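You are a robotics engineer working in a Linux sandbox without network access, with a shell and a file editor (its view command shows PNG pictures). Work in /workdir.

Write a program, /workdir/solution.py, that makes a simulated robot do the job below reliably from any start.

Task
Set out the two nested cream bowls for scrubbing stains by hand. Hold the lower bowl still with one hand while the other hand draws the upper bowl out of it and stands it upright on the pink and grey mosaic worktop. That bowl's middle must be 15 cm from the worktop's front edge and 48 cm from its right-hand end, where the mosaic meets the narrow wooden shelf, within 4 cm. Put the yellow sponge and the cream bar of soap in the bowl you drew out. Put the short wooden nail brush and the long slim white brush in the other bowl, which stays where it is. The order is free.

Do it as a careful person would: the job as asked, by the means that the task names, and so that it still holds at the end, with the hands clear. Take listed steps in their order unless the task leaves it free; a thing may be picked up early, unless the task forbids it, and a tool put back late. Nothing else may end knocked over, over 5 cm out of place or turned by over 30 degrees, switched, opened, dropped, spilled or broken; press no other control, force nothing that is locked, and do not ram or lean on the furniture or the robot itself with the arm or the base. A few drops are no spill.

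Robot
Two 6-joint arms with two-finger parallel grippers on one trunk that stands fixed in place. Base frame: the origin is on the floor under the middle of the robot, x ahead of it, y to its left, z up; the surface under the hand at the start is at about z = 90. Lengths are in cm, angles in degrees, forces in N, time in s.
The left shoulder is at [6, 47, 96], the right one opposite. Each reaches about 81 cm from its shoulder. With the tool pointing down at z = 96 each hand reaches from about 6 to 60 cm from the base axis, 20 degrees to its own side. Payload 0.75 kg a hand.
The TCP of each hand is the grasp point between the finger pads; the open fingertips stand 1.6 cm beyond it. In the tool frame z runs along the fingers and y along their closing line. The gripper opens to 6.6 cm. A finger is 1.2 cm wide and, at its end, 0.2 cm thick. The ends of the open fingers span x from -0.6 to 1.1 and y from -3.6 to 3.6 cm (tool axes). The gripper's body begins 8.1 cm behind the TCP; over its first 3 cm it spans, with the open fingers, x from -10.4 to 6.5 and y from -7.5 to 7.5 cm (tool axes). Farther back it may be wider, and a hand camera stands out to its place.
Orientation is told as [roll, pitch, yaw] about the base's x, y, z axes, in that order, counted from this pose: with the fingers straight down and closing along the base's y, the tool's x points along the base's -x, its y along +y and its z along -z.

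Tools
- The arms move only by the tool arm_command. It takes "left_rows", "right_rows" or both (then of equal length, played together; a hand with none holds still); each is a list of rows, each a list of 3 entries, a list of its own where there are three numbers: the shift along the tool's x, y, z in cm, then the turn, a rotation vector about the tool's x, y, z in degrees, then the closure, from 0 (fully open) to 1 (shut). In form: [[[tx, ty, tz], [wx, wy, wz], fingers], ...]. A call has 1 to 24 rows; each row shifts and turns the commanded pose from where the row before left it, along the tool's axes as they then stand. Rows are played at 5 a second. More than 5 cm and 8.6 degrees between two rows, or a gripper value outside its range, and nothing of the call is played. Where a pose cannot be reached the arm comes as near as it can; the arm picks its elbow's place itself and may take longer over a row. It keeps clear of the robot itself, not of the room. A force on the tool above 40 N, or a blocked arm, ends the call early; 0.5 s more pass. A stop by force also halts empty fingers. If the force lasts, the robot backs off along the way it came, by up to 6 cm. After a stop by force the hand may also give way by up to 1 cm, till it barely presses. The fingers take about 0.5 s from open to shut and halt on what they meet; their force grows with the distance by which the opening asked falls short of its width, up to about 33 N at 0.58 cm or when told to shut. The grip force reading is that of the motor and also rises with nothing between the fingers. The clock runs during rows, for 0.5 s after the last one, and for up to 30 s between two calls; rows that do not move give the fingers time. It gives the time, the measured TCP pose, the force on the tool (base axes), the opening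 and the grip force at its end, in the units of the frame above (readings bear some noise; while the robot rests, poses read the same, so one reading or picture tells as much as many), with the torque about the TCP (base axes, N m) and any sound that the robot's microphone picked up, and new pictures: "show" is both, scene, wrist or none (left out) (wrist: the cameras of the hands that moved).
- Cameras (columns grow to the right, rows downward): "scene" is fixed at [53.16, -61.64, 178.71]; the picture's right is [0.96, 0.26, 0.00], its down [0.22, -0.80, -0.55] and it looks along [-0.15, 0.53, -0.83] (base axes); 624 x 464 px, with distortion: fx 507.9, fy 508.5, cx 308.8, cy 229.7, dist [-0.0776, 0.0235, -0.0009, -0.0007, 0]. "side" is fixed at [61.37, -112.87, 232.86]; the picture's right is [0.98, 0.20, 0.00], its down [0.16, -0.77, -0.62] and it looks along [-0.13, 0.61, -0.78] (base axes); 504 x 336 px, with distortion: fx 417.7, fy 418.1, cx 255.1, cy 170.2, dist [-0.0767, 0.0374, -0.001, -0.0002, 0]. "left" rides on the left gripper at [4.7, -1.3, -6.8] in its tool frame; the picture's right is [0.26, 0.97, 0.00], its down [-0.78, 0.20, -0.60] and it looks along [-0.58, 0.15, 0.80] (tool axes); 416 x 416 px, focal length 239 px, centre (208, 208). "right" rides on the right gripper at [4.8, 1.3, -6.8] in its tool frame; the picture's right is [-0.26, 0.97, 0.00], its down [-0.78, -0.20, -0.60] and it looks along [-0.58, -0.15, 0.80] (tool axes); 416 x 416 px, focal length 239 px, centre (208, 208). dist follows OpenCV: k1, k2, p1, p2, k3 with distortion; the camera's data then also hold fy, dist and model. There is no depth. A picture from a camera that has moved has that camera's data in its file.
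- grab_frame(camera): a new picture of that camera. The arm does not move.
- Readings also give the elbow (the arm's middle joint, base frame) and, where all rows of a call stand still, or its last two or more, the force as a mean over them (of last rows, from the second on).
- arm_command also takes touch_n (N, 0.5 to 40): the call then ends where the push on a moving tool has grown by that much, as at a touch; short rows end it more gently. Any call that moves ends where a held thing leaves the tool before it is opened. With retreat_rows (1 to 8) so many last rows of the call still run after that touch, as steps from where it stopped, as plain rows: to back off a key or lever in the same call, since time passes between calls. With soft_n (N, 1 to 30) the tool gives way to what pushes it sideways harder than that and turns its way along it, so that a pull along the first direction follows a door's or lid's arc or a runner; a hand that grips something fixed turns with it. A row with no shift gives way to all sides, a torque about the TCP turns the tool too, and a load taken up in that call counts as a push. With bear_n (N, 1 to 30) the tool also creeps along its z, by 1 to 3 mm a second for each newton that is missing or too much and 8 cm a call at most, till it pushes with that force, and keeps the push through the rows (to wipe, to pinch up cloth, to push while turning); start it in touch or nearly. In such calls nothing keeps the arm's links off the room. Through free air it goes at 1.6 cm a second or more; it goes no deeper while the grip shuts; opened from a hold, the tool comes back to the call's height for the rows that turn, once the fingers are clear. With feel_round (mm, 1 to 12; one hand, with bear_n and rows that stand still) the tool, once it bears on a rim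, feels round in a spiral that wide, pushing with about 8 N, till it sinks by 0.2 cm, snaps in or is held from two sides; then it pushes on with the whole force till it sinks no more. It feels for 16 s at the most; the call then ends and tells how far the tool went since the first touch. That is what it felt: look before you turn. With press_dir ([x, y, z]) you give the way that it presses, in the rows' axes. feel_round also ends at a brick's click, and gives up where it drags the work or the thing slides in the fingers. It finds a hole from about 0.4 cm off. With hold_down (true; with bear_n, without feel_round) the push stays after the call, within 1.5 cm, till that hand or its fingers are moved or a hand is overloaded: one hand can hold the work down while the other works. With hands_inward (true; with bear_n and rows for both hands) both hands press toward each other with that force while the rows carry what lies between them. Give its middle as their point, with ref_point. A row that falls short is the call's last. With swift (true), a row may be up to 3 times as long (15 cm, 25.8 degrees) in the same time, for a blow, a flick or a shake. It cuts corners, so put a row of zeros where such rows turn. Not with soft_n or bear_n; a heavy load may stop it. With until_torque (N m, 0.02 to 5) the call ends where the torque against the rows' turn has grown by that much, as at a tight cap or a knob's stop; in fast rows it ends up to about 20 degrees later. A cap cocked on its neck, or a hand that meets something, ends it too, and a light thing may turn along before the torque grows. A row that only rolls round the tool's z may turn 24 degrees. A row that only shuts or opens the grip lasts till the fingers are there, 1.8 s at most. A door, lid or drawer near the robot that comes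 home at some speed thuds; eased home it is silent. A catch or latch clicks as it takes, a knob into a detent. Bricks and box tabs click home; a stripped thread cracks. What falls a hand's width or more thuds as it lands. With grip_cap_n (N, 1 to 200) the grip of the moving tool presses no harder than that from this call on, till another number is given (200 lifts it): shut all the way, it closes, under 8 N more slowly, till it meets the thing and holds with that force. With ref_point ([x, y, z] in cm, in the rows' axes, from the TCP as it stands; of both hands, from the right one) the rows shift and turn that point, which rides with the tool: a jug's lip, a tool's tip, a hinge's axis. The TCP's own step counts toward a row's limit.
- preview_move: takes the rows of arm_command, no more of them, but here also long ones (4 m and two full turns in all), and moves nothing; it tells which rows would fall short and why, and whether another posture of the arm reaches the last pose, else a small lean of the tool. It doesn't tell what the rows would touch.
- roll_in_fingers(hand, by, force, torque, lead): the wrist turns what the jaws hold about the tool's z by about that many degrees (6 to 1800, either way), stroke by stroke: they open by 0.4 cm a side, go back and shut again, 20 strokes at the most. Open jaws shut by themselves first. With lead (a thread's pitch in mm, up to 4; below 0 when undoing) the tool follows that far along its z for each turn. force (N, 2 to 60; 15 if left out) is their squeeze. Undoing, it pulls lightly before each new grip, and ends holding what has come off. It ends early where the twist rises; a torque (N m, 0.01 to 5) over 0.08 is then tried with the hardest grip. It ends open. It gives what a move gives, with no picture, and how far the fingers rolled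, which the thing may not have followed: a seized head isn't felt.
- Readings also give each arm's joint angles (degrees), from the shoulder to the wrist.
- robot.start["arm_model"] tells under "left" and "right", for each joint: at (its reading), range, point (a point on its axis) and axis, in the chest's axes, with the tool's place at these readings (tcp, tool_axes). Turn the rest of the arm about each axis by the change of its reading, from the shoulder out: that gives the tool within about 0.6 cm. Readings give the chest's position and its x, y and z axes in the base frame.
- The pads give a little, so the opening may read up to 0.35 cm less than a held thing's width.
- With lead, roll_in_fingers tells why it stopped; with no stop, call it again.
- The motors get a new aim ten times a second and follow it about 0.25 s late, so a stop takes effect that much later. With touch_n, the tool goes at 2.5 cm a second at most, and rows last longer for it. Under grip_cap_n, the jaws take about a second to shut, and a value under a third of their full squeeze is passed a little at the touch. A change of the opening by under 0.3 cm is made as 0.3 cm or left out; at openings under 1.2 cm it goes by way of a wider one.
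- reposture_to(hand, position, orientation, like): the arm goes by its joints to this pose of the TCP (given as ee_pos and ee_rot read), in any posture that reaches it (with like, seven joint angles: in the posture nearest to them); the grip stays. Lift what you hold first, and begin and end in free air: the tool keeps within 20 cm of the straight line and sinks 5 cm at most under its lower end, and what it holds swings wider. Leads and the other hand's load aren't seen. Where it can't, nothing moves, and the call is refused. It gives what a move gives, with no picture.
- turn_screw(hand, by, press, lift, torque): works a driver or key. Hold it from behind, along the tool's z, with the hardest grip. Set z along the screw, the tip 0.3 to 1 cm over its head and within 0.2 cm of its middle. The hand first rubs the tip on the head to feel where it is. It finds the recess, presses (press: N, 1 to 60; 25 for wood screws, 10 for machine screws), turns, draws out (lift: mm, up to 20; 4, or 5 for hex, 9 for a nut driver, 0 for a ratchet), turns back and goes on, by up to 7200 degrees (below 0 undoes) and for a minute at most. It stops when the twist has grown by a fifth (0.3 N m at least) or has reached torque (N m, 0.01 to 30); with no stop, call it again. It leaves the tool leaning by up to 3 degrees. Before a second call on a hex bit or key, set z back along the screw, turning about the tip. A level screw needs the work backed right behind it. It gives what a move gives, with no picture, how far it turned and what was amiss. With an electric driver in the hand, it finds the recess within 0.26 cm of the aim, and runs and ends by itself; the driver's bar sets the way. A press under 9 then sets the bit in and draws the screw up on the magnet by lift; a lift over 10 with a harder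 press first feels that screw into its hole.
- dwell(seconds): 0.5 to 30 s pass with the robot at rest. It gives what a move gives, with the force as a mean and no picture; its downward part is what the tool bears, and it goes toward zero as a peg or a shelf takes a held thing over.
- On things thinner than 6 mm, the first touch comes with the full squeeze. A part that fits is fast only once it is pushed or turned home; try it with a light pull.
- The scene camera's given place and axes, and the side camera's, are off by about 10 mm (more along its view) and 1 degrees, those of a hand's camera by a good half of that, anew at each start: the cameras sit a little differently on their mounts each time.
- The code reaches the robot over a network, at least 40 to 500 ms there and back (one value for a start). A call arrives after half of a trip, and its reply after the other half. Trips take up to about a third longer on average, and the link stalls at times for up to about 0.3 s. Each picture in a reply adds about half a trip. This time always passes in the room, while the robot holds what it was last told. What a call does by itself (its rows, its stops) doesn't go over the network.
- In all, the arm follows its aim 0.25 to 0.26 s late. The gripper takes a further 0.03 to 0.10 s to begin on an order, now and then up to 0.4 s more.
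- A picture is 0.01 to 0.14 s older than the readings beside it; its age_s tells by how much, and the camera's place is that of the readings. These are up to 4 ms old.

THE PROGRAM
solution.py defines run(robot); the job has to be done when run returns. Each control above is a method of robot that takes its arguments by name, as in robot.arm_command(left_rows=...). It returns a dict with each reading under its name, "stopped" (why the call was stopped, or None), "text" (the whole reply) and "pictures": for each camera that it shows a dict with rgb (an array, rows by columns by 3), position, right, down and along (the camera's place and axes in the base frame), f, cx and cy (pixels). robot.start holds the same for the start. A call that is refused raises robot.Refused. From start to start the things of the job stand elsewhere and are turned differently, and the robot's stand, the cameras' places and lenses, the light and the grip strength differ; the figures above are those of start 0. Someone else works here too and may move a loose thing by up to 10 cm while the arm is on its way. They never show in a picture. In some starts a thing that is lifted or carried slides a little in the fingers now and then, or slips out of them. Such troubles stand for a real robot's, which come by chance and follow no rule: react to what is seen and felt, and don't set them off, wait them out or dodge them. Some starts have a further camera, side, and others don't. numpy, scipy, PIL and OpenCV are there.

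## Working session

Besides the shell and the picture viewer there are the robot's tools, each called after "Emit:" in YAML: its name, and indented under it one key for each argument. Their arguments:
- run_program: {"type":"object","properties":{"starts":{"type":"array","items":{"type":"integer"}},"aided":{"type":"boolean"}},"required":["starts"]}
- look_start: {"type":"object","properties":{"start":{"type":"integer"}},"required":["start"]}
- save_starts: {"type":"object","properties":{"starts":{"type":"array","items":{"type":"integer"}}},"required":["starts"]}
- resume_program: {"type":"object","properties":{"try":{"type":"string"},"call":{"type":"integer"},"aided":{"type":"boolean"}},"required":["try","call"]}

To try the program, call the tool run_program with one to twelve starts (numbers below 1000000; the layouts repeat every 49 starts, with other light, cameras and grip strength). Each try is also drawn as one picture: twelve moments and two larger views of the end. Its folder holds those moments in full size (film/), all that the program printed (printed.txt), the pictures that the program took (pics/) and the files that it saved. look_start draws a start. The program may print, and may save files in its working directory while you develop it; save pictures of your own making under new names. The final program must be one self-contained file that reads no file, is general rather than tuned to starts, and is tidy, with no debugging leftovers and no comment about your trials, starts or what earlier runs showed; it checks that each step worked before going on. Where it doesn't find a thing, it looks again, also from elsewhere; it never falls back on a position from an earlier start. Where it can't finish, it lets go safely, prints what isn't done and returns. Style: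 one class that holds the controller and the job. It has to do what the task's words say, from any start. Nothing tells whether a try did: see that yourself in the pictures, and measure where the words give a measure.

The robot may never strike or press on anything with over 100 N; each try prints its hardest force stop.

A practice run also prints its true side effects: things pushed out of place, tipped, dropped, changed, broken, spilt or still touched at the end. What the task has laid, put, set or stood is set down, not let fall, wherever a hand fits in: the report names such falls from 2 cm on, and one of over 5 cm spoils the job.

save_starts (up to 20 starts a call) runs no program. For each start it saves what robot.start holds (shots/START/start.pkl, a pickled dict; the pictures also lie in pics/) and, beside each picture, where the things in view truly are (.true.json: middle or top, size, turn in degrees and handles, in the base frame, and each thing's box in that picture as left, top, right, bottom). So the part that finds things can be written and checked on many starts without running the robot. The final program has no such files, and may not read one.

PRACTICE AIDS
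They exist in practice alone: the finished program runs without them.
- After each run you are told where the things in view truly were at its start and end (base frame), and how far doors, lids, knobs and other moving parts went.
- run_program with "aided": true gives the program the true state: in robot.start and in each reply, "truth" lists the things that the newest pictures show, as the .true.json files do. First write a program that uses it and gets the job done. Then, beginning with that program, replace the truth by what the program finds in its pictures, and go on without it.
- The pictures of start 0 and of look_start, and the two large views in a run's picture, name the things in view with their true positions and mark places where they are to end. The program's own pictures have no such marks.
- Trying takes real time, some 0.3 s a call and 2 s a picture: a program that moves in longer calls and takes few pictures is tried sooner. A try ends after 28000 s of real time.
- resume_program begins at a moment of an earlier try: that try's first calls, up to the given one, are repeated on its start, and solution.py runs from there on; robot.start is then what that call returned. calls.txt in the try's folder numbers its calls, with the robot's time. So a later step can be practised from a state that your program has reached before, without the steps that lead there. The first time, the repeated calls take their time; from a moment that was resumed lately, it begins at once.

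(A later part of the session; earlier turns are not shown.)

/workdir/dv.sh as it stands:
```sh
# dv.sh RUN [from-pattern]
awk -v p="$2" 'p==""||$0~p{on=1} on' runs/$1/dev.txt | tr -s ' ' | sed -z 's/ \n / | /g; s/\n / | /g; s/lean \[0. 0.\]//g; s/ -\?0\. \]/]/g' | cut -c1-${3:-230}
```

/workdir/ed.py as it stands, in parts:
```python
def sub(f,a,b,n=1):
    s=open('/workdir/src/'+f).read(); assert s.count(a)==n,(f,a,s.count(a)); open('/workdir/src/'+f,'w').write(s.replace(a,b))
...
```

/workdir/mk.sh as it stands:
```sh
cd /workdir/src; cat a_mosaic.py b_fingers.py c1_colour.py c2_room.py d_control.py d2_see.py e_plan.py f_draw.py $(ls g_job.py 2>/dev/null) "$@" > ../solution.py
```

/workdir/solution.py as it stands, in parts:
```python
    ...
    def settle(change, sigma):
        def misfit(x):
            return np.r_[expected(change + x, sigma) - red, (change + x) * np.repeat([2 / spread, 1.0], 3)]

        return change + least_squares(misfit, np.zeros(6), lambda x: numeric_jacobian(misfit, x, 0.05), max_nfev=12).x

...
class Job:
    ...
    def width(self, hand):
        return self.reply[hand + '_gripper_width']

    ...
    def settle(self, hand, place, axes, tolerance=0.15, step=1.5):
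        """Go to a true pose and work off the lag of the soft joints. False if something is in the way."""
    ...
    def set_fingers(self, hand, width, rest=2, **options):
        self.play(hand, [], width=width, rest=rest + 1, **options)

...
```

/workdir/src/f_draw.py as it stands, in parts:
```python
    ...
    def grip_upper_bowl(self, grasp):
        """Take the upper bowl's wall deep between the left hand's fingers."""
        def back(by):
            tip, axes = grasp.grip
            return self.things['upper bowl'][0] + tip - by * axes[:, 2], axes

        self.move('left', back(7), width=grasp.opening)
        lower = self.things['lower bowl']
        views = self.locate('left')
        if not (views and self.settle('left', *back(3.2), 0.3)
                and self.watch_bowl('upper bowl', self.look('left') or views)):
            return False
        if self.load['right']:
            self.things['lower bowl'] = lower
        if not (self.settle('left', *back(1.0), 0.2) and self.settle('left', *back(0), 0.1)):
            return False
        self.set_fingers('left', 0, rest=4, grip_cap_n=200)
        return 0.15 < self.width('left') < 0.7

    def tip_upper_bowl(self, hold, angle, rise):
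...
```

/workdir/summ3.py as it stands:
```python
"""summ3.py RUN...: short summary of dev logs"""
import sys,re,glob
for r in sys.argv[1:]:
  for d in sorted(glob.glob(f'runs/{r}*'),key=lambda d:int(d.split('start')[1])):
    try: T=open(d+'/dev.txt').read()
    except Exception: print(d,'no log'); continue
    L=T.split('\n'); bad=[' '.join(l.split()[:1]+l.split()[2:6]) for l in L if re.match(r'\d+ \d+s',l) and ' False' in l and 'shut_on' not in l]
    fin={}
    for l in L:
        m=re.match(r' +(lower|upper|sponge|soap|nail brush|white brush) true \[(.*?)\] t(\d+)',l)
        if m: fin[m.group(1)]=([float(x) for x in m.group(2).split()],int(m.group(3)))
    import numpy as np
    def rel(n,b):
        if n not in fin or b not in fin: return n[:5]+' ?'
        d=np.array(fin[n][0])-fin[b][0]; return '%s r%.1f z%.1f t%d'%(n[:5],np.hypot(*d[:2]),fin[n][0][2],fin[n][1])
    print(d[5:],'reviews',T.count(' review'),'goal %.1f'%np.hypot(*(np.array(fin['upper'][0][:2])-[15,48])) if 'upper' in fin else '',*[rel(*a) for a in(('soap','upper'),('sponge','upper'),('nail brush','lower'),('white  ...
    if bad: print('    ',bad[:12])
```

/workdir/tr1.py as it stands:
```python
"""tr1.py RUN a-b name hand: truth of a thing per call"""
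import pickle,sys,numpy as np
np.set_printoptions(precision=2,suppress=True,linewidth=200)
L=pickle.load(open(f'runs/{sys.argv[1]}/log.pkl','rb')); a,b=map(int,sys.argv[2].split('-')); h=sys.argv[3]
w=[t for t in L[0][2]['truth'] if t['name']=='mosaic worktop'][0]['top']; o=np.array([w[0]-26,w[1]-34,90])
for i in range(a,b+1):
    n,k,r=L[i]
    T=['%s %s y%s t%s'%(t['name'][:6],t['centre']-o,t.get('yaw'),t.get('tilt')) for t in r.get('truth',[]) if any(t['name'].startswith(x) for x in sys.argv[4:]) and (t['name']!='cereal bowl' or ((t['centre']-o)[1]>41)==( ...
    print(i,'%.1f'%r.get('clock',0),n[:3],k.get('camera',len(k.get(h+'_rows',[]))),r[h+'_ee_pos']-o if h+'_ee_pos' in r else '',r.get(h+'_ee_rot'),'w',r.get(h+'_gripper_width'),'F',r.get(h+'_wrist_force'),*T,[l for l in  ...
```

```bash
cd /workdir && python - <<'E'
from ed import *
sub('f_draw.py','''        if not (self.settle('left', *back(1.0), 0.2) and self.settle('left', *back(0), 0.1)):
            return False
        self.set_fingers('left', 0, rest=4, grip_cap_n=200)
        return 0.15 < self.width('left') < 0.7
''','''        for short in (0, 0.4):
            if not (self.settle('left', *back(1.0), 0.2) and self.settle('left', *back(short), 0.1)):
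                return False
            self.set_fingers('left', 0, rest=4, grip_cap_n=200)
            if self.width('left') < 0.7:
                return self.width('left') > 0.15
            self.set_fingers('left', grasp.opening)
        return False
''')
sub('f_draw.py','''"""Take the upper bowl's wall deep between the left hand's fingers."""''','''"""Take the upper bowl's wall deep between the left hand's fingers; less deep if they catch the lower rim too."""''')
E
sh mk.sh x_dev.py; awk 'length>120' solution.py | head -3; sh dv.sh 028_start68 '^13[0-9] ' 260 | head -40 | cut -c1-250
```

```text
        """Take the upper bowl's wall deep between the left hand's fingers; less deep if they catch the lower rim too."""
        for t in B: T['lower bowl' if (t['centre']-T['o'])[2]<3.9 and (t['centre']-T['o'])[1]<41 else 'upper bowl']=(t['centre']-T['o'],0,t['tilt'])
    return '%s true %s t%d err %s %.0f'%(n,c,t,(mid(j,n)-c)@turn(UP*y),(np.degrees(np.arctan2(A[1,0],A[0,0]))-y+per/2)%per-per/2)
130 181s let_go left l [12.67 49.02 10.07] lag [-0.19 0.05 0.13] w 6.60
130 181s lay left sponge upper bowl l [12.67 49.02 10.07] lag [-0.19 0.05 0.13] w 6.60 | sponge true [13. 49.4 5.2] t0 err [-0.06 0.32 -0.23] 15 | upper true [13.1 48.5 3.4] t0 err [-0.15 0.15] 
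131 181s note_arrival sponge upper bowl | sponge true [13. 49.4 5.2] t0 err [0.02 0.26 0.31] 15 | upper true [13.1 48.5 3.4] t0 err [-0.15 0.15]  | s lower 0.95 | f lower n4 0.66 | s upper 0.89 | f upper n4 0.67 | s spong 0.00 | s soap 0.02 | s nail 
137 185s review | lower true [15.2 29.4 3.4] t0 err [-0.07 0.07]  | sponge true [13. 49.4 5.2] t0 err [-0.04 0.16 0.31] 15 | soap true [13.1 48.5 2.8] t0 err [-0.11 -0. -0.09] -1 | nail brush true [19.1 14.8 1.7] t0 err [-0.07 -0.13] 0 | white brush 
139 192s watch nail brush True | nail brush true [19.1 14.8 1.7] t0 err [-0.07 -0.07] 0 | f nail n1 0.95
142 195s watch nail brush True | nail brush true [19.1 14.8 1.7] t0 err [-0.07 -0.07] 0
148 205s shut_on right nail brush True r [19.2 14.7 0.75] lag [ 0. -0.21 -0.08] w 3.54 | nail brush true [19.1 14.8 1.7] t0 err [-0.07 -0.07] 0
148 205s feels_right right nail brush True r [19.2 14.7 0.75] lag [ 0. -0.21 -0.08] w 3.54 | nail brush true [19.1 14.8 1.7] t0 err [-0.07 -0.07] 0
150 209s let_go right r [19.16 14.6 9.07] lag [-0.03 -0.09] w 6.60
150 209s take right nail brush False r [19.16 14.6 9.07] lag [-0.03 -0.09] w 6.60 | nail brush true [20.1 18.1 1.7] t77 err [-2.72 -2.41 8.08] -22 | s lower 0.89 | f lower n4 0.67 | s upper 0.90 | f upper n4 0.66 | s spong 0.00 | s soap 0.04 | s nail
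156 213s review | lower true [15.2 29.4 3.4] t0 err [-0.06 0.03]  | sponge true [13. 49.4 5.2] t0 err [0.06 0.1 0.31] 15 | soap true [13.1 48.5 2.8] t0 err [-0.16 0.1 -0.09] -1 | nail brush true [20.1 18.1 1.7] t77 err [-0.18 0.7] 1 | white brush tru
158 219s watch nail brush True | nail brush true [20.1 18.1 1.7] t77 err [-0.22 0.39] -0 | f nail n1 0.89
161 222s watch nail brush True | nail brush true [20.1 18.1 1.7] t77 err [-0.24 0.37] -0
165 228s take right nail brush False r [20.44 18.68 3.52] lag [ 0.53 -0.02 2.22] w 4.81 | nail brush true [20.2 18. 1.8] t72 err [-0.27 0.51 -0.1 ] -0 | s lower 0.93 | f lower n4 0.66 | s upper 0.89 | f upper n4 0.67 | s spong 0.00 | s soap 0.03 | s 
172 233s review | lower true [15.2 29.4 3.4] t0 err [-0.09 0.05]  | sponge true [13. 49.4 5.2] t0 err [0.1 0.12 0.31] 15 | soap true [13.1 48.5 2.8] t0 err [-0.2 0.1 -0.09] -1 | nail brush true [20.1 18.3 1.8] t90 err [-0.22 0.77 -0.1 ] 1 | white bru
174 240s watch nail brush True | nail brush true [20.1 18.3 1.8] t90 err [-0.28 0.73 -0.1 ] 1 | f nail n1 0.75
177 243s watch nail brush True | nail brush true [20.1 18.3 1.8] t90 err [-0.18 0.73 -0.1 ] 1
180 249s shut_on right nail brush True r [18.51 18.53 1.24] lag [ 0.15 -0.14 0.47] w 3.38 | nail brush true [19.7 19.1 1.7] t77 err [-0.24 -0.16] -0
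180 249s feels_right right nail brush True r [18.51 18.53 1.24] lag [ 0.15 -0.14 0.47] w 3.38 | nail brush true [19.7 19.1 1.7] t77 err [-0.24 -0.16] -0
182 254s let_go right r [19.21 17.12 10.43] lag [-0.01 0. -0.02] w 4.84
182 254s take right nail brush False r [19.21 17.12 10.43] lag [-0.01 0. -0.02] w 4.84 | nail brush true [17.4 16.1 1.8] t90 err [ 2.6 -2.01 8.99] -35 | s lower 0.92 | f lower n4 0.68 | s upper 0.92 | f upper n4 0.69 | s spong 0.00 | s soap 0.03 | s 
188 258s review | lower true [15.2 29.4 3.4] t0 err [-0.07 -0.03]  | sponge true [13. 49.4 5.2] t0 err [0.09 0.13 0.31] 15 | soap true [13.1 48.5 2.8] t0 err [-0.2 0.09 -0.09] -1 | nail brush true [17.4 16.1 1.8] t90 err [-0.25 0.78 -0.1 ] 0 | white 
190 265s watch nail brush True | nail brush true [17.4 16.1 1.8] t90 err [-0.21 0.73 -0.1 ] -1 | f nail n1 0.97
193 268s watch nail brush True | nail brush true [17.4 16.1 1.8] t90 err [-0.25 0.76 -0.1 ] -0
196 275s shut_on right nail brush True r [16.8 16.26 0.71] lag [-0. 0.04 0.31] w 3.35 | nail brush true [16.8 16.3 1.8] t90 err [-0.19 0.13 -0.1 ] 1
196 275s feels_right right nail brush True r [16.8 16.26 0.71] lag [-0. 0.04 0.31] w 3.35 | nail brush true [16.8 16.3 1.8] t90 err [-0.19 0.13 -0.1 ] 1
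197 278s take right nail brush True r [16.63 16.37 10.6 ] lag [-0.07 -0.04 0.01] w 3.35 | nail brush true [16.7 16.3 11.7] t90 err [-0.21 0.09 -0.38] -0 | f lower n1 0.85
199 280s watch_bowl lower bowl True l [ 7.99 58.04 20.67] lag [-0. 0.06 -0.3 ] w 6.60 r [14.86 27.65 11.17] lag [-0.06 -0.26 0.51] w 3.35 | lower true [15.2 29.4 3.4] t0 err [-0.17 -0.11] 
214 295s let_go right r [15.95 29.3 2.59] lag [-0. 0.1 1.28] w 4.97
216 302s shut_on right nail brush False r [14.82 27.86 11.46] lag [ 0.03 -0.05 0.87] w 0.00 | nail brush true [15.8 29.4 3.4] t93 err [-0.19 -0.12 -0.14] 2
217 304s let_go right r [14.79 27.88 11.55] lag [ 0. -0.03 0.96] w 6.60
217 304s lay right nail brush lower bowl r [14.79 27.88 11.55] lag [ 0. -0.03 0.96] w 6.60 | nail brush true [15.8 29.4 3.4] t93 err [-0.19 -0.12 -0.14] 2 | lower true [15.3 29.4 3.4] t0 err [-0.27 -0.11] 
218 304s note_arrival nail brush lower bowl | nail brush true [15.8 29.4 3.4] t93 err [-0.61 -0.36 0.36] 2 | lower true [15.3 29.4 3.4] t0 err [-0.27 -0.11]  | s lower 1.06 | f lower n4 0.67 | s upper 0.85 | f upper n4 0.72 | s spong 0.00 | s soap 0.
224 308s review | lower true [15.3 29.4 3.4] t0 err [ 0.02 0.]  | sponge true [13. 49.4 5.2] t0 err [0.06 0.11 0.31] 15 | soap true [13.1 48.5 2.8] t0 err [-0.16 0.09 -0.09] -1 | nail brush true [15.8 29.4 3.4] t93 err [-0.32 -0.47 0.36] 2 | white br
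226 317s watch white brush True | white brush true [7.1 5.9 1.2] t1 err [-0.36 0.3 0.1 ] -2 | f white n1 0.79
229 321s watch white brush True | white brush true [7.1 5.9 1.2] t1 err [0.03 0.28 0.1 ] -1
233 328s shut_on right white brush True r [7.49 2.98 0.25] lag [ 0.04 -0.03 0.06] w 1.22 | white brush true [7. 5.9 1.2] t1 err [0.01 0.18 0.1 ] -1
233 328s feels_right right white brush True r [7.49 2.98 0.25] lag [ 0.04 -0.03 0.06] w 1.22 | white brush true [7. 5.9 1.2] t1 err [0.01 0.18 0.1 ] -1
234 331s take right white brush True r [ 7.46 2.94 10. ] lag [-0.09 -0.11 0.05] w 1.22 | white brush true [ 7. 5.8 11. ] t2 err [ 0. 0.29 -0.08] -1 | f lower n1 0.89
236 335s watch_bowl lower bowl True l [ 7.95 58.03 20.79] lag [-0.06 0.03 -0.22] w 6.60 r [17.72 31.32 13.5 ] lag [-0.19 -0.26 0.48] w 1.22 | lower true [15.3 29.4 3.4] t0 err [-0.05 -0.17] 
```

```bash
cd /workdir && python - <<'E'
from ed import *
sub('f_draw.py','''"""Take the upper bowl's wall deep between the left hand's fingers; less deep if they catch the lower rim too."""''','''"""Take the upper bowl's wall deep between the left hand's fingers; less deep if they catch both rims."""''')
E
sh mk.sh; awk 'length>120' solution.py | head -3; sh mk.sh x_dev.py; python -c "import solution"
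```

```text
(no output)
```

Emit:
run_program:
  starts: [102,133,120,53,84,71]
  aided: true

```text
start 102: the program ran to its end; ended at 335 s after 216 calls; force stops 0; side effects: none; picture: runs/029_start102/film.png
truly, at the start (base frame, cm): cereal bowl middle [42.4, -11.0, 93.4], turned -90.0 degrees; cereal bowl middle [42.4, -11.0, 95.9], turned -108.0 degrees; mosaic worktop top [54.0, -6.0, 90.0], turned -90.0 degrees; nail brush middle [58.6, -17.5, 91.7], turned -134.0 degrees; stain brush middle [49.4, -35.0, 91.3], turned -109.0 degrees; sponge middle [56.0, 6.5, 91.4]; soap bar middle [47.1, 24.2, 91.0], turned 59.0 degrees
truly, at the end (base frame, cm): cereal bowl middle [42.3, -10.7, 93.4], turned -91.0 degrees; cereal bowl middle [41.4, 8.6, 93.4], turned -110.0 degrees; mosaic worktop top [54.0, -6.0, 90.0], turned -90.0 degrees; nail brush middle [42.3, -11.0, 93.5], turned -178.0 degrees; stain brush middle [39.4, -9.5, 96.1], turned -70.0 degrees; sponge middle [41.4, 8.6, 95.2]; soap bar middle [41.5, 8.6, 92.8], turned 29.0 degrees
truly, parts that move: tap lever turns from 0 (shut) to 90 (open) degrees: 0 at the start, 0 to 0 on the way, 0 at the end; tap spout turns from 0 (shut) to 40 (open) degrees: 0 at the start, 0 to 0 on the way, 0 at the end

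start 133: the program ran to its end; ended at 350 s after 229 calls; force stops 0; side effects: none; picture: runs/029_start133/film.png
truly, at the start (base frame, cm): cereal bowl middle [39.2, -1.0, 93.4], turned -90.0 degrees; cereal bowl middle [39.2, -1.0, 95.9], turned -108.0 degrees; mosaic worktop top [49.0, 4.0, 90.0], turned -90.0 degrees; nail brush middle [53.1, -16.4, 91.7], turned 96.0 degrees; stain brush middle [44.7, -26.7, 91.3], turned 90.0 degrees; sponge middle [51.0, 16.5, 91.4]; soap bar middle [36.3, 34.2, 91.0], turned 158.0 degrees; soap box lid middle [65.5, -41.2, 90.4], turned -90.0 degrees
truly, at the end (base frame, cm): cereal bowl middle [39.0, -0.2, 93.4], turned -89.0 degrees; cereal bowl middle [36.9, 18.5, 93.4], turned -104.0 degrees; mosaic worktop top [49.0, 4.0, 90.0], turned -90.0 degrees; nail brush middle [39.1, -0.4, 93.5], turned 42.0 degrees; stain brush middle [38.0, 2.5, 97.3], turned 164.0 degrees; sponge middle [36.8, 19.1, 95.2]
truly, parts that move: tap lever turns from 0 (shut) to 90 (open) degrees: 0 at the start, 0 to 0 on the way, 0 at the end; tap spout turns from 0 (shut) to 40 (open) degrees: 0 at the start, 0 to 0 on the way, 0 at the end

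start 120: the program ran to its end; ended at 313 s after 227 calls; force stops 0; side effects: none; picture: runs/029_start120/film.png
truly, at the start (base frame, cm): cereal bowl middle [37.9, -11.0, 93.4], turned -90.0 degrees; cereal bowl middle [37.9, -11.0, 95.9], turned -108.0 degrees; mosaic worktop top [49.0, -6.0, 90.0], turned -90.0 degrees; nail brush middle [47.5, -26.0, 91.7], turned 25.0 degrees; stain brush middle [38.2, -32.1, 91.3], turned -90.0 degrees; sponge middle [51.0, 6.5, 91.4]; soap bar middle [48.1, 23.1, 91.0], turned -112.0 degrees; tap spout middle [70.5, 49.1, 114.8], turned to 0.0 degrees (shut 0.0, open 40.0)
truly, at the end (base frame, cm): cereal bowl middle [38.4, -10.3, 93.4], turned -93.0 degrees; cereal bowl middle [37.0, 8.3, 93.4], turned -103.0 degrees; mosaic worktop top [49.0, -6.0, 90.0], turned -90.0 degrees; nail brush middle [38.6, -11.2, 93.6], turned 17.0 degrees; stain brush middle [34.4, -10.5, 95.8], turned -39.0 degrees; sponge middle [36.8, 8.6, 95.3]; soap bar middle [37.1, 8.4, 92.8], turned -149.0 degrees
truly, parts that move: tap spout turns from 0 (shut) to 40 (open) degrees: 0 at the start, 0 to 0 on the way, 0 at the end; tap lever turns from 0 (shut) to 90 (open) degrees: 0 at the start, 0 to 0 on the way, 0 at the end

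start 53: the program ran to its end; ended at 339 s after 211 calls; force stops 0; side effects: none; picture: runs/029_start53/film.png
truly, at the start (base frame, cm): cereal bowl middle [42.4, -11.0, 93.4], turned -90.0 degrees; cereal bowl middle [42.4, -11.0, 95.9], turned -108.0 degrees; mosaic worktop top [54.0, -6.0, 90.0], turned -90.0 degrees; nail brush middle [58.6, -17.5, 91.7], turned -134.0 degrees; stain brush middle [49.4, -35.0, 91.3], turned -109.0 degrees; sponge middle [56.0, 6.5, 91.4]; soap bar middle [47.1, 24.2, 91.0], turned 59.0 degrees
truly, at the end (base frame, cm): cereal bowl middle [42.6, -10.8, 93.4], turned -93.0 degrees; cereal bowl middle [41.5, 8.8, 93.4], turned -108.0 degrees; mosaic worktop top [54.0, -6.0, 90.0], turned -90.0 degrees; nail brush middle [43.0, -11.1, 93.6], turned -136.0 degrees; stain brush middle [39.6, -12.2, 96.1], turned -28.0 degrees; sponge middle [42.0, 9.2, 95.2]; soap bar middle [41.4, 8.8, 92.8], turned 14.0 degrees
truly, parts that move: tap lever turns from 0 (shut) to 90 (open) degrees: 0 at the start, 0 to 0 on the way, 0 at the end; tap spout turns from 0 (shut) to 40 (open) degrees: 0 at the start, 0 to 0 on the way, 0 at the end

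start 84: the program ran to its end; ended at 310 s after 207 calls; force stops 0; side effects: none; picture: runs/029_start84/film.png
truly, at the start (base frame, cm): cereal bowl middle [39.2, -1.0, 93.4], turned -90.0 degrees; cereal bowl middle [39.2, -1.0, 95.9], turned -108.0 degrees; mosaic worktop top [49.0, 4.0, 90.0], turned -90.0 degrees; nail brush middle [53.1, -16.4, 91.7], turned 96.0 degrees; stain brush middle [44.7, -26.7, 91.3], turned 90.0 degrees; sponge middle [51.0, 16.5, 91.4]; soap bar middle [36.3, 34.2, 91.0], turned 158.0 degrees
truly, at the end (base frame, cm): cereal bowl middle [39.5, -0.5, 93.4], turned -97.0 degrees; cereal bowl middle [35.8, 18.2, 93.4], turned -114.0 degrees; mosaic worktop top [49.0, 4.0, 90.0], turned -90.0 degrees; nail brush middle [39.9, -0.6, 93.5], turned 57.0 degrees; stain brush middle [38.9, 3.8, 95.8], turned 137.0 degrees; sponge middle [36.5, 18.3, 95.2]; soap bar middle [35.9, 18.0, 92.8], turned 89.0 degrees
truly, parts that move: tap lever turns from 0 (shut) to 90 (open) degrees: 0 at the start, 0 to 0 on the way, 0 at the end; tap spout turns from 0 (shut) to 40 (open) degrees: 0 at the start, 0 to 0 on the way, 0 at the end; worktop light switch turns from 0 (shut) to 12 (open) degrees: 0 at the start, 0 to 0 on the way, 0 at the end

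start 71: the program ran to its end; ended at 379 s after 276 calls; force stops 0; side effects: none; picture: runs/029_start71/film.png
truly, at the start (base frame, cm): cereal bowl middle [37.9, -11.0, 93.4], turned -90.0 degrees; cereal bowl middle [37.9, -11.0, 95.9], turned -108.0 degrees; mosaic worktop top [49.0, -6.0, 90.0], turned -90.0 degrees; nail brush middle [47.5, -26.0, 91.7], turned 25.0 degrees; stain brush middle [38.2, -32.1, 91.3], turned -90.0 degrees; sponge middle [51.0, 6.5, 91.4]; soap bar middle [48.1, 23.1, 91.0], turned -112.0 degrees; tap spout middle [70.5, 49.1, 114.8], turned to 0.0 degrees (shut 0.0, open 40.0)
truly, at the end (base frame, cm): cereal bowl middle [37.9, -11.0, 93.4], turned -88.0 degrees; cereal bowl middle [37.1, 7.9, 93.4], turned -102.0 degrees; mosaic worktop top [49.0, -6.0, 90.0], turned -90.0 degrees; nail brush middle [38.0, -11.6, 93.6], turned 0.0 degrees; stain brush middle [35.1, -10.1, 96.1], turned -70.0 degrees; sponge middle [37.3, 8.4, 95.3]; soap bar middle [37.3, 7.8, 92.8], turned -147.0 degrees; soap box lid middle [65.5, -51.2, 90.4], turned -90.0 degrees
truly, parts that move: tap spout turns from 0 (shut) to 40 (open) degrees: 0 at the start, 0 to 0 on the way, 0 at the end; tap lever turns from 0 (shut) to 90 (open) degrees: 0 at the start, 0 to 0 on the way, 0 at the end
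```

```bash
cd /workdir && python summ3.py 029; python gr1.py 029; sh dv.sh 029_start133 'take right nail' 300 | cut -c1-260; python tr1.py 029_start133 205-222 right stain nail | cut -c1-220
```

```text
029_start53 | reviews | 6 | goal 1.7 | soap r0.1 z2.8 t1 | spong r0.6 z5.2 t0 | nail  r0.5 z3.6 t8 | white r3.3 z6.1 t21 | 0 stops | 
029_start71 | reviews | 6 | goal 0.9 | soap r0.2 z2.8 t4 | spong r0.5 z5.3 t0 | nail  r0.6 z3.6 t10 | white r2.9 z6.1 t20 | 0 stops | 
     ['142 look left False', '144 look left False']
029_start84 | reviews | 6 | goal 2.2 | soap r0.2 z2.8 t3 | spong r0.7 z5.2 t0 | nail  r0.4 z3.5 t7 | white r4.3 z5.8 t40 | 0 stops | 
029_start102 | reviews | 6 | goal 1.7 | soap r0.1 z2.8 t1 | spong r0.0 z5.2 t0 | nail  r0.3 z3.5 t6 | white r3.1 z6.1 t20 | 0 stops | 
029_start120 | reviews | 6 | goal 1.0 | soap r0.1 z2.8 t2 | spong r0.4 z5.3 t0 | nail  r0.9 z3.6 t12 | white r4.0 z5.8 t40 | 0 stops | 
     ['121 look left False', '123 look left False']
029_start133 | reviews | 7 | goal 1.2 | soap r0.0 z2.8 t1 | spong r0.6 z5.2 t0 | nail  r0.2 z3.5 t3 | white r2.9 z7.3 t7 | 0 stops | 
     ['85 watch soap False', '85 take left soap False']
0.43 029_start84 45 z 7.32 corner 7.31 dz -0.03 rad 6.69 lrad 7.05 sweep -1 tilt 15 yawerr 4 upz 5.9>5.9 t0>0 lot 0>0 F 33
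0.36 029_start53 38 z 7.76 corner 7.49 dz 0.04 rad 6.91 lrad 7.22 sweep 33 tilt 16 yawerr 6 upz 5.9>5.9 t0>0 lot 0>0 F 28
0.35 029_start133 48 z 7.42 corner 7.41 dz -0.01 rad 6.81 lrad 7.16 sweep 1 tilt 15 yawerr 2 upz 5.9>5.9 t0>0 lot 0>0 F 24
0.34 029_start120 48 z 7.89 corner 7.67 dz -0.13 rad 6.85 lrad 7.15 sweep 26 tilt 10 yawerr -3 upz 5.9>5.9 t1>0 lot 1>0 F 33
0.32 029_start71 54 z 8.10 corner 7.88 dz 0.04 rad 6.80 lrad 7.10 sweep 26 tilt 11 yawerr -3 upz 5.9>5.9 t0>1 lot 0>0 F 30
0.31 029_start102 48 z 7.81 corner 7.54 dz 0.11 rad 6.80 lrad 7.22 sweep 33 tilt 16 yawerr 4 upz 5.9>5.9 t0>0 lot 0>0 F 33
169 262s take right nail brush True r [29.48 11.82 10.22] lag [-0.04 0.12 -0.71] w 3.51 | nail brush true [29.4 11.6 11.1] t0 err [-0.18 -0.05 -0.49] -2 | f lower n1 0.81
171 265s watch_bowl lower bowl True l [ 7.94 58.24 21.34] lag [-0.16 -0.14 0.08] w 6.61 r [15.46 27.81 10.16] lag [ 0.11 -0.39 -0.41] w 3.51 | lower true [15.9 29.7 3.4] t0 err [-0.17 -0.09] 
182 276s let_go right r [16.83 29.49 2.59] lag [ 0.17 -0.11 0.07] w 4.99
184 283s shut_on right nail brush False r [15.27 27.91 10.47] lag [-0.07 -0.19 -0.44] w 0.00 | nail brush true [16. 29.4 3.5] t6 err [ 0.26 -0.45 -0.16] 3
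185 284s let_go right r [15.31 27.99 10.57] lag [-0.04 -0.1 -0.35] w 6.61
185 284s lay right nail brush lower bowl r [15.31 27.99 10.57] lag [-0.04 -0.1 -0.35] w 6.61 | nail brush true [16. 29.4 3.5] t6 err [ 0.26 -0.45 -0.16] 3 | lower true [16. 29.8 3.4] t0 err [-0.27 -0.19] 
186 284s note_arrival nail brush lower bowl | nail brush true [16. 29.4 3.5] t6 err [-0.02 -0.46 0.26] 3 | lower true [16. 29.8 3.4] t0 err [-0.27 -0.19]  | s lower 1.02 | f lower n4 0.75 | s upper 0.85 | f upper n4 0.64 | s spong 0.00 | s soap 0.00 | s nail 0
192 290s review | lower true [16. 29.8 3.4] t0 err [ 0.03 0.03]  | sponge true [13.8 49.1 5.2] t0 err [0.27 0.15 0.31] 15 | soap true [13.9 48.5 2.8] t1 err [-0.11 -0.01 -0.09] 0 | nail brush true [16. 29.4 3.5] t6 err [ 0.35 -0.5 0.26] 3 | white brush true [2
194 301s watch white brush True | white brush true [21.7 3.3 1.3] t0 err [ 4.74 -0.1] -180 | f white n1 0.58
197 306s watch white brush True | white brush true [21.7 3.3 1.3] t0 err [ 4.78 -0.12] -180
203 315s shut_on right white brush True r [14.58 3.09 0.35] lag [ 0.09 -0.12 -0.09] w 1.33 | white brush true [21.7 3.3 1.3] t0 err [ 4.77 -0.21] 179
203 315s feels_right right white brush True r [14.58 3.09 0.35] lag [ 0.09 -0.12 -0.09] w 1.33 | white brush true [21.7 3.3 1.3] t0 err [ 4.77 -0.21] 179
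204 318s take right white brush True r [14.63 2.92 9.38] lag [ 0.03 -0.16 -0.65] w 1.30 | white brush true [21.6 3.5 10.2] t1 err [ 4.65 0.07 -0.01] 178 | f lower n1 0.97
206 322s watch_bowl lower bowl True l [ 7.84 57.9 20.7 ] lag [-0.14 -0.03 -0.27] w 6.61 r [13.46 25.18 13.27] lag [ 0.19 -0.24 -0.03] w 1.30 | lower true [16. 29.8 3.4] t0 err [-0.16 -0.14] 
217 334s let_go right r [13.06 25.57 5.68] lag [ 0.11 -0.08 -0.03] w 2.03
219 339s shut_on right white brush False r [13.08 25.11 12.75] lag [ 0.16 -0.07 -0.18] w 0.03 | white brush true [15. 32.5 7.3] t7 err [ 4.72 -0.33 -1.49] -179
220 341s let_go right r [12.95 25.07 12.86] lag [ 0.03 -0.11 -0.07] w 6.55
220 341s lay right white brush lower bowl r [12.95 25.07 12.86] lag [ 0.03 -0.11 -0.07] w 6.55 | white brush true [15. 32.5 7.3] t7 err [ 4.72 -0.33 -1.49] -179 | lower true [16. 29.8 3.4] t0 err [-0.16 -0.14] 
221 341s note_arrival white brush lower bowl | white brush true [15. 32.5 7.3] t7 err [ 4.78 -0.37 -0.77] -179 | lower true [16. 29.8 3.4] t0 err [-0.16 -0.14]  | s lower 0.79 | f lower n4 0.85 | s upper 0.84 | f upper n4 0.57 | s spong 0.00 | s soap 0.00 | s 
227 346s review | lower true [16. 29.8 3.4] t0 err [ 0.03 0.04]  | sponge true [13.8 49.1 5.2] t0 err [0.32 0.07 0.31] 15 | soap true [13.9 48.5 2.8] t1 err [-0.14 0.07 -0.09] 0 | nail brush true [16.1 29.6 3.5] t3 err [ 0.15 -0.57 0.26] 3 | white brush true [
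0 stops
205 321.5 arm 13 [13.72 25.75 14.74] [-2.9, -2.6, 75.6] w 1.3 F [-16.4, -25.0, -11.8] nail b [16.  29.4  3.5] y42.0 t6 stain  [14.9 32.  12.1] y168.0 t17 []
206 0.0 gra right  None w None F None nail b [16.  29.4  3.5] y42.0 t6 stain  [14.8 32.  12.1] y168.0 t17 []
207 323.4 arm 1 [13.35 25.85 14.06] [-3.2, -1.6, 73.8] w 1.3 F [20.8, 28.6, 12.3] nail b [16.  29.4  3.5] y42.0 t6 stain  [14.7 32.  11.3] y166.0 t18 []
208 324.6 arm 3 [13.33 25.8  10.98] [-3.4, -1.7, 73.8] w 1.33 F [18.5, 26.7, 9.4] nail b [16.  29.4  3.5] y42.0 t6 stain  [14.9 32.1  8.9] y165.0 t12 []
209 325.9 arm 3 [13.22 26.03 10.29] [-3.0, -2.1, 73.9] w 1.33 F [18.0, 26.6, 7.4] nail b [16.  29.4  3.5] y42.0 t6 stain  [14.8 32.4  8.6] y165.0 t9 []
210 326.8 arm 1 [13.24 26.04  9.53] [-3.0, -2.1, 73.9] w 1.33 F [16.4, 24.6, 8.3] nail b [16.  29.4  3.5] y42.0 t6 stain  [14.9 32.4  8.2] y164.0 t6 []
211 327.7 arm 1 [13.28 26.11  9.36] [-3.1, -2.4, 74.0] w 1.33 F [15.3, 22.0, 6.4] nail b [16.  29.4  3.5] y42.0 t6 stain  [14.9 32.5  8.2] y164.0 t5 []
212 328.5 arm 1 [13.33 26.12  8.97] [-3.1, -2.4, 74.0] w 1.33 F [14.9, 24.1, 7.5] nail b [16.  29.4  3.5] y42.0 t6 stain  [15.  32.5  8. ] y164.0 t4 []
213 329.4 arm 1 [13.27 26.08  8.18] [-3.0, -2.2, 74.0] w 1.33 F [17.0, 26.2, 6.1] nail b [16.  29.4  3.5] y42.0 t6 stain  [14.9 32.5  7.7] y164.0 t2 []
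214 330.3 arm 1 [13.32 26.13  7.94] [-3.1, -2.5, 74.1] w 1.33 F [15.1, 21.5, 6.5] nail b [16.  29.4  3.5] y42.0 t6 stain  [15.  32.5  7.6] y164.0 t3 []
215 331.2 arm 1 [13.32 26.14  7.77] [-2.9, -2.5, 73.9] w 1.33 F [10.4, 16.2, 5.4] nail b [16.  29.4  3.5] y42.0 t6 stain  [15.  32.5  7.5] y164.0 t3 []
216 332.2 arm 1 [13.34 26.15  7.15] [-2.9, -2.7, 73.8] w 1.33 F [5.9, 7.8, 2.0] nail b [16.1 29.6  3.5] y42.0 t3 stain  [15.  32.5  7.3] y164.0 t6 []
217 333.8 arm 4 [13.33 26.14  7.15] [-2.9, -2.6, 73.8] w 2.03 F [3.2, 3.1, -0.4] nail b [16.1 29.6  3.5] y42.0 t3 stain  [15.  32.5  7.3] y164.0 t7 []
218 336.0 arm 7 [13.24 25.65 14.33] [-3.3, -1.8, 73.8] w 2.03 F [-18.0, -26.2, -13.6] nail b [16.1 29.6  3.5] y42.0 t3 stain  [15.  32.5  7.3] y164.0 t7 []
219 338.7 arm 6 [13.34 25.71 14.21] [-3.5, -1.8, 73.8] w 0.03 F [-2.1, -4.3, 0.1] nail b [16.1 29.6  3.5] y42.0 t3 stain  [15.  32.5  7.3] y164.0 t7 []
220 340.6 arm 4 [13.22 25.67 14.32] [-3.2, -1.6, 73.8] w 6.55 F [-16.7, -25.4, -13.1] nail b [16.1 29.6  3.5] y42.0 t3 stain  [15.  32.5  7.3] y164.0 t7 []
221 0.0 gra right  None w None F None nail b [16.1 29.6  3.5] y42.0 t3 stain  [15.  32.5  7.3] y164.0 t7 []
222 342.3 arm 0 [13.23 25.68 14.34] [-3.2, -1.6, 73.8] w 6.55 F [-15.3, -22.0, -11.3] nail b [16.1 29.6  3.5] y42.0 t3 stain  [15.  32.5  7.3] y164.0 t7 []
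```

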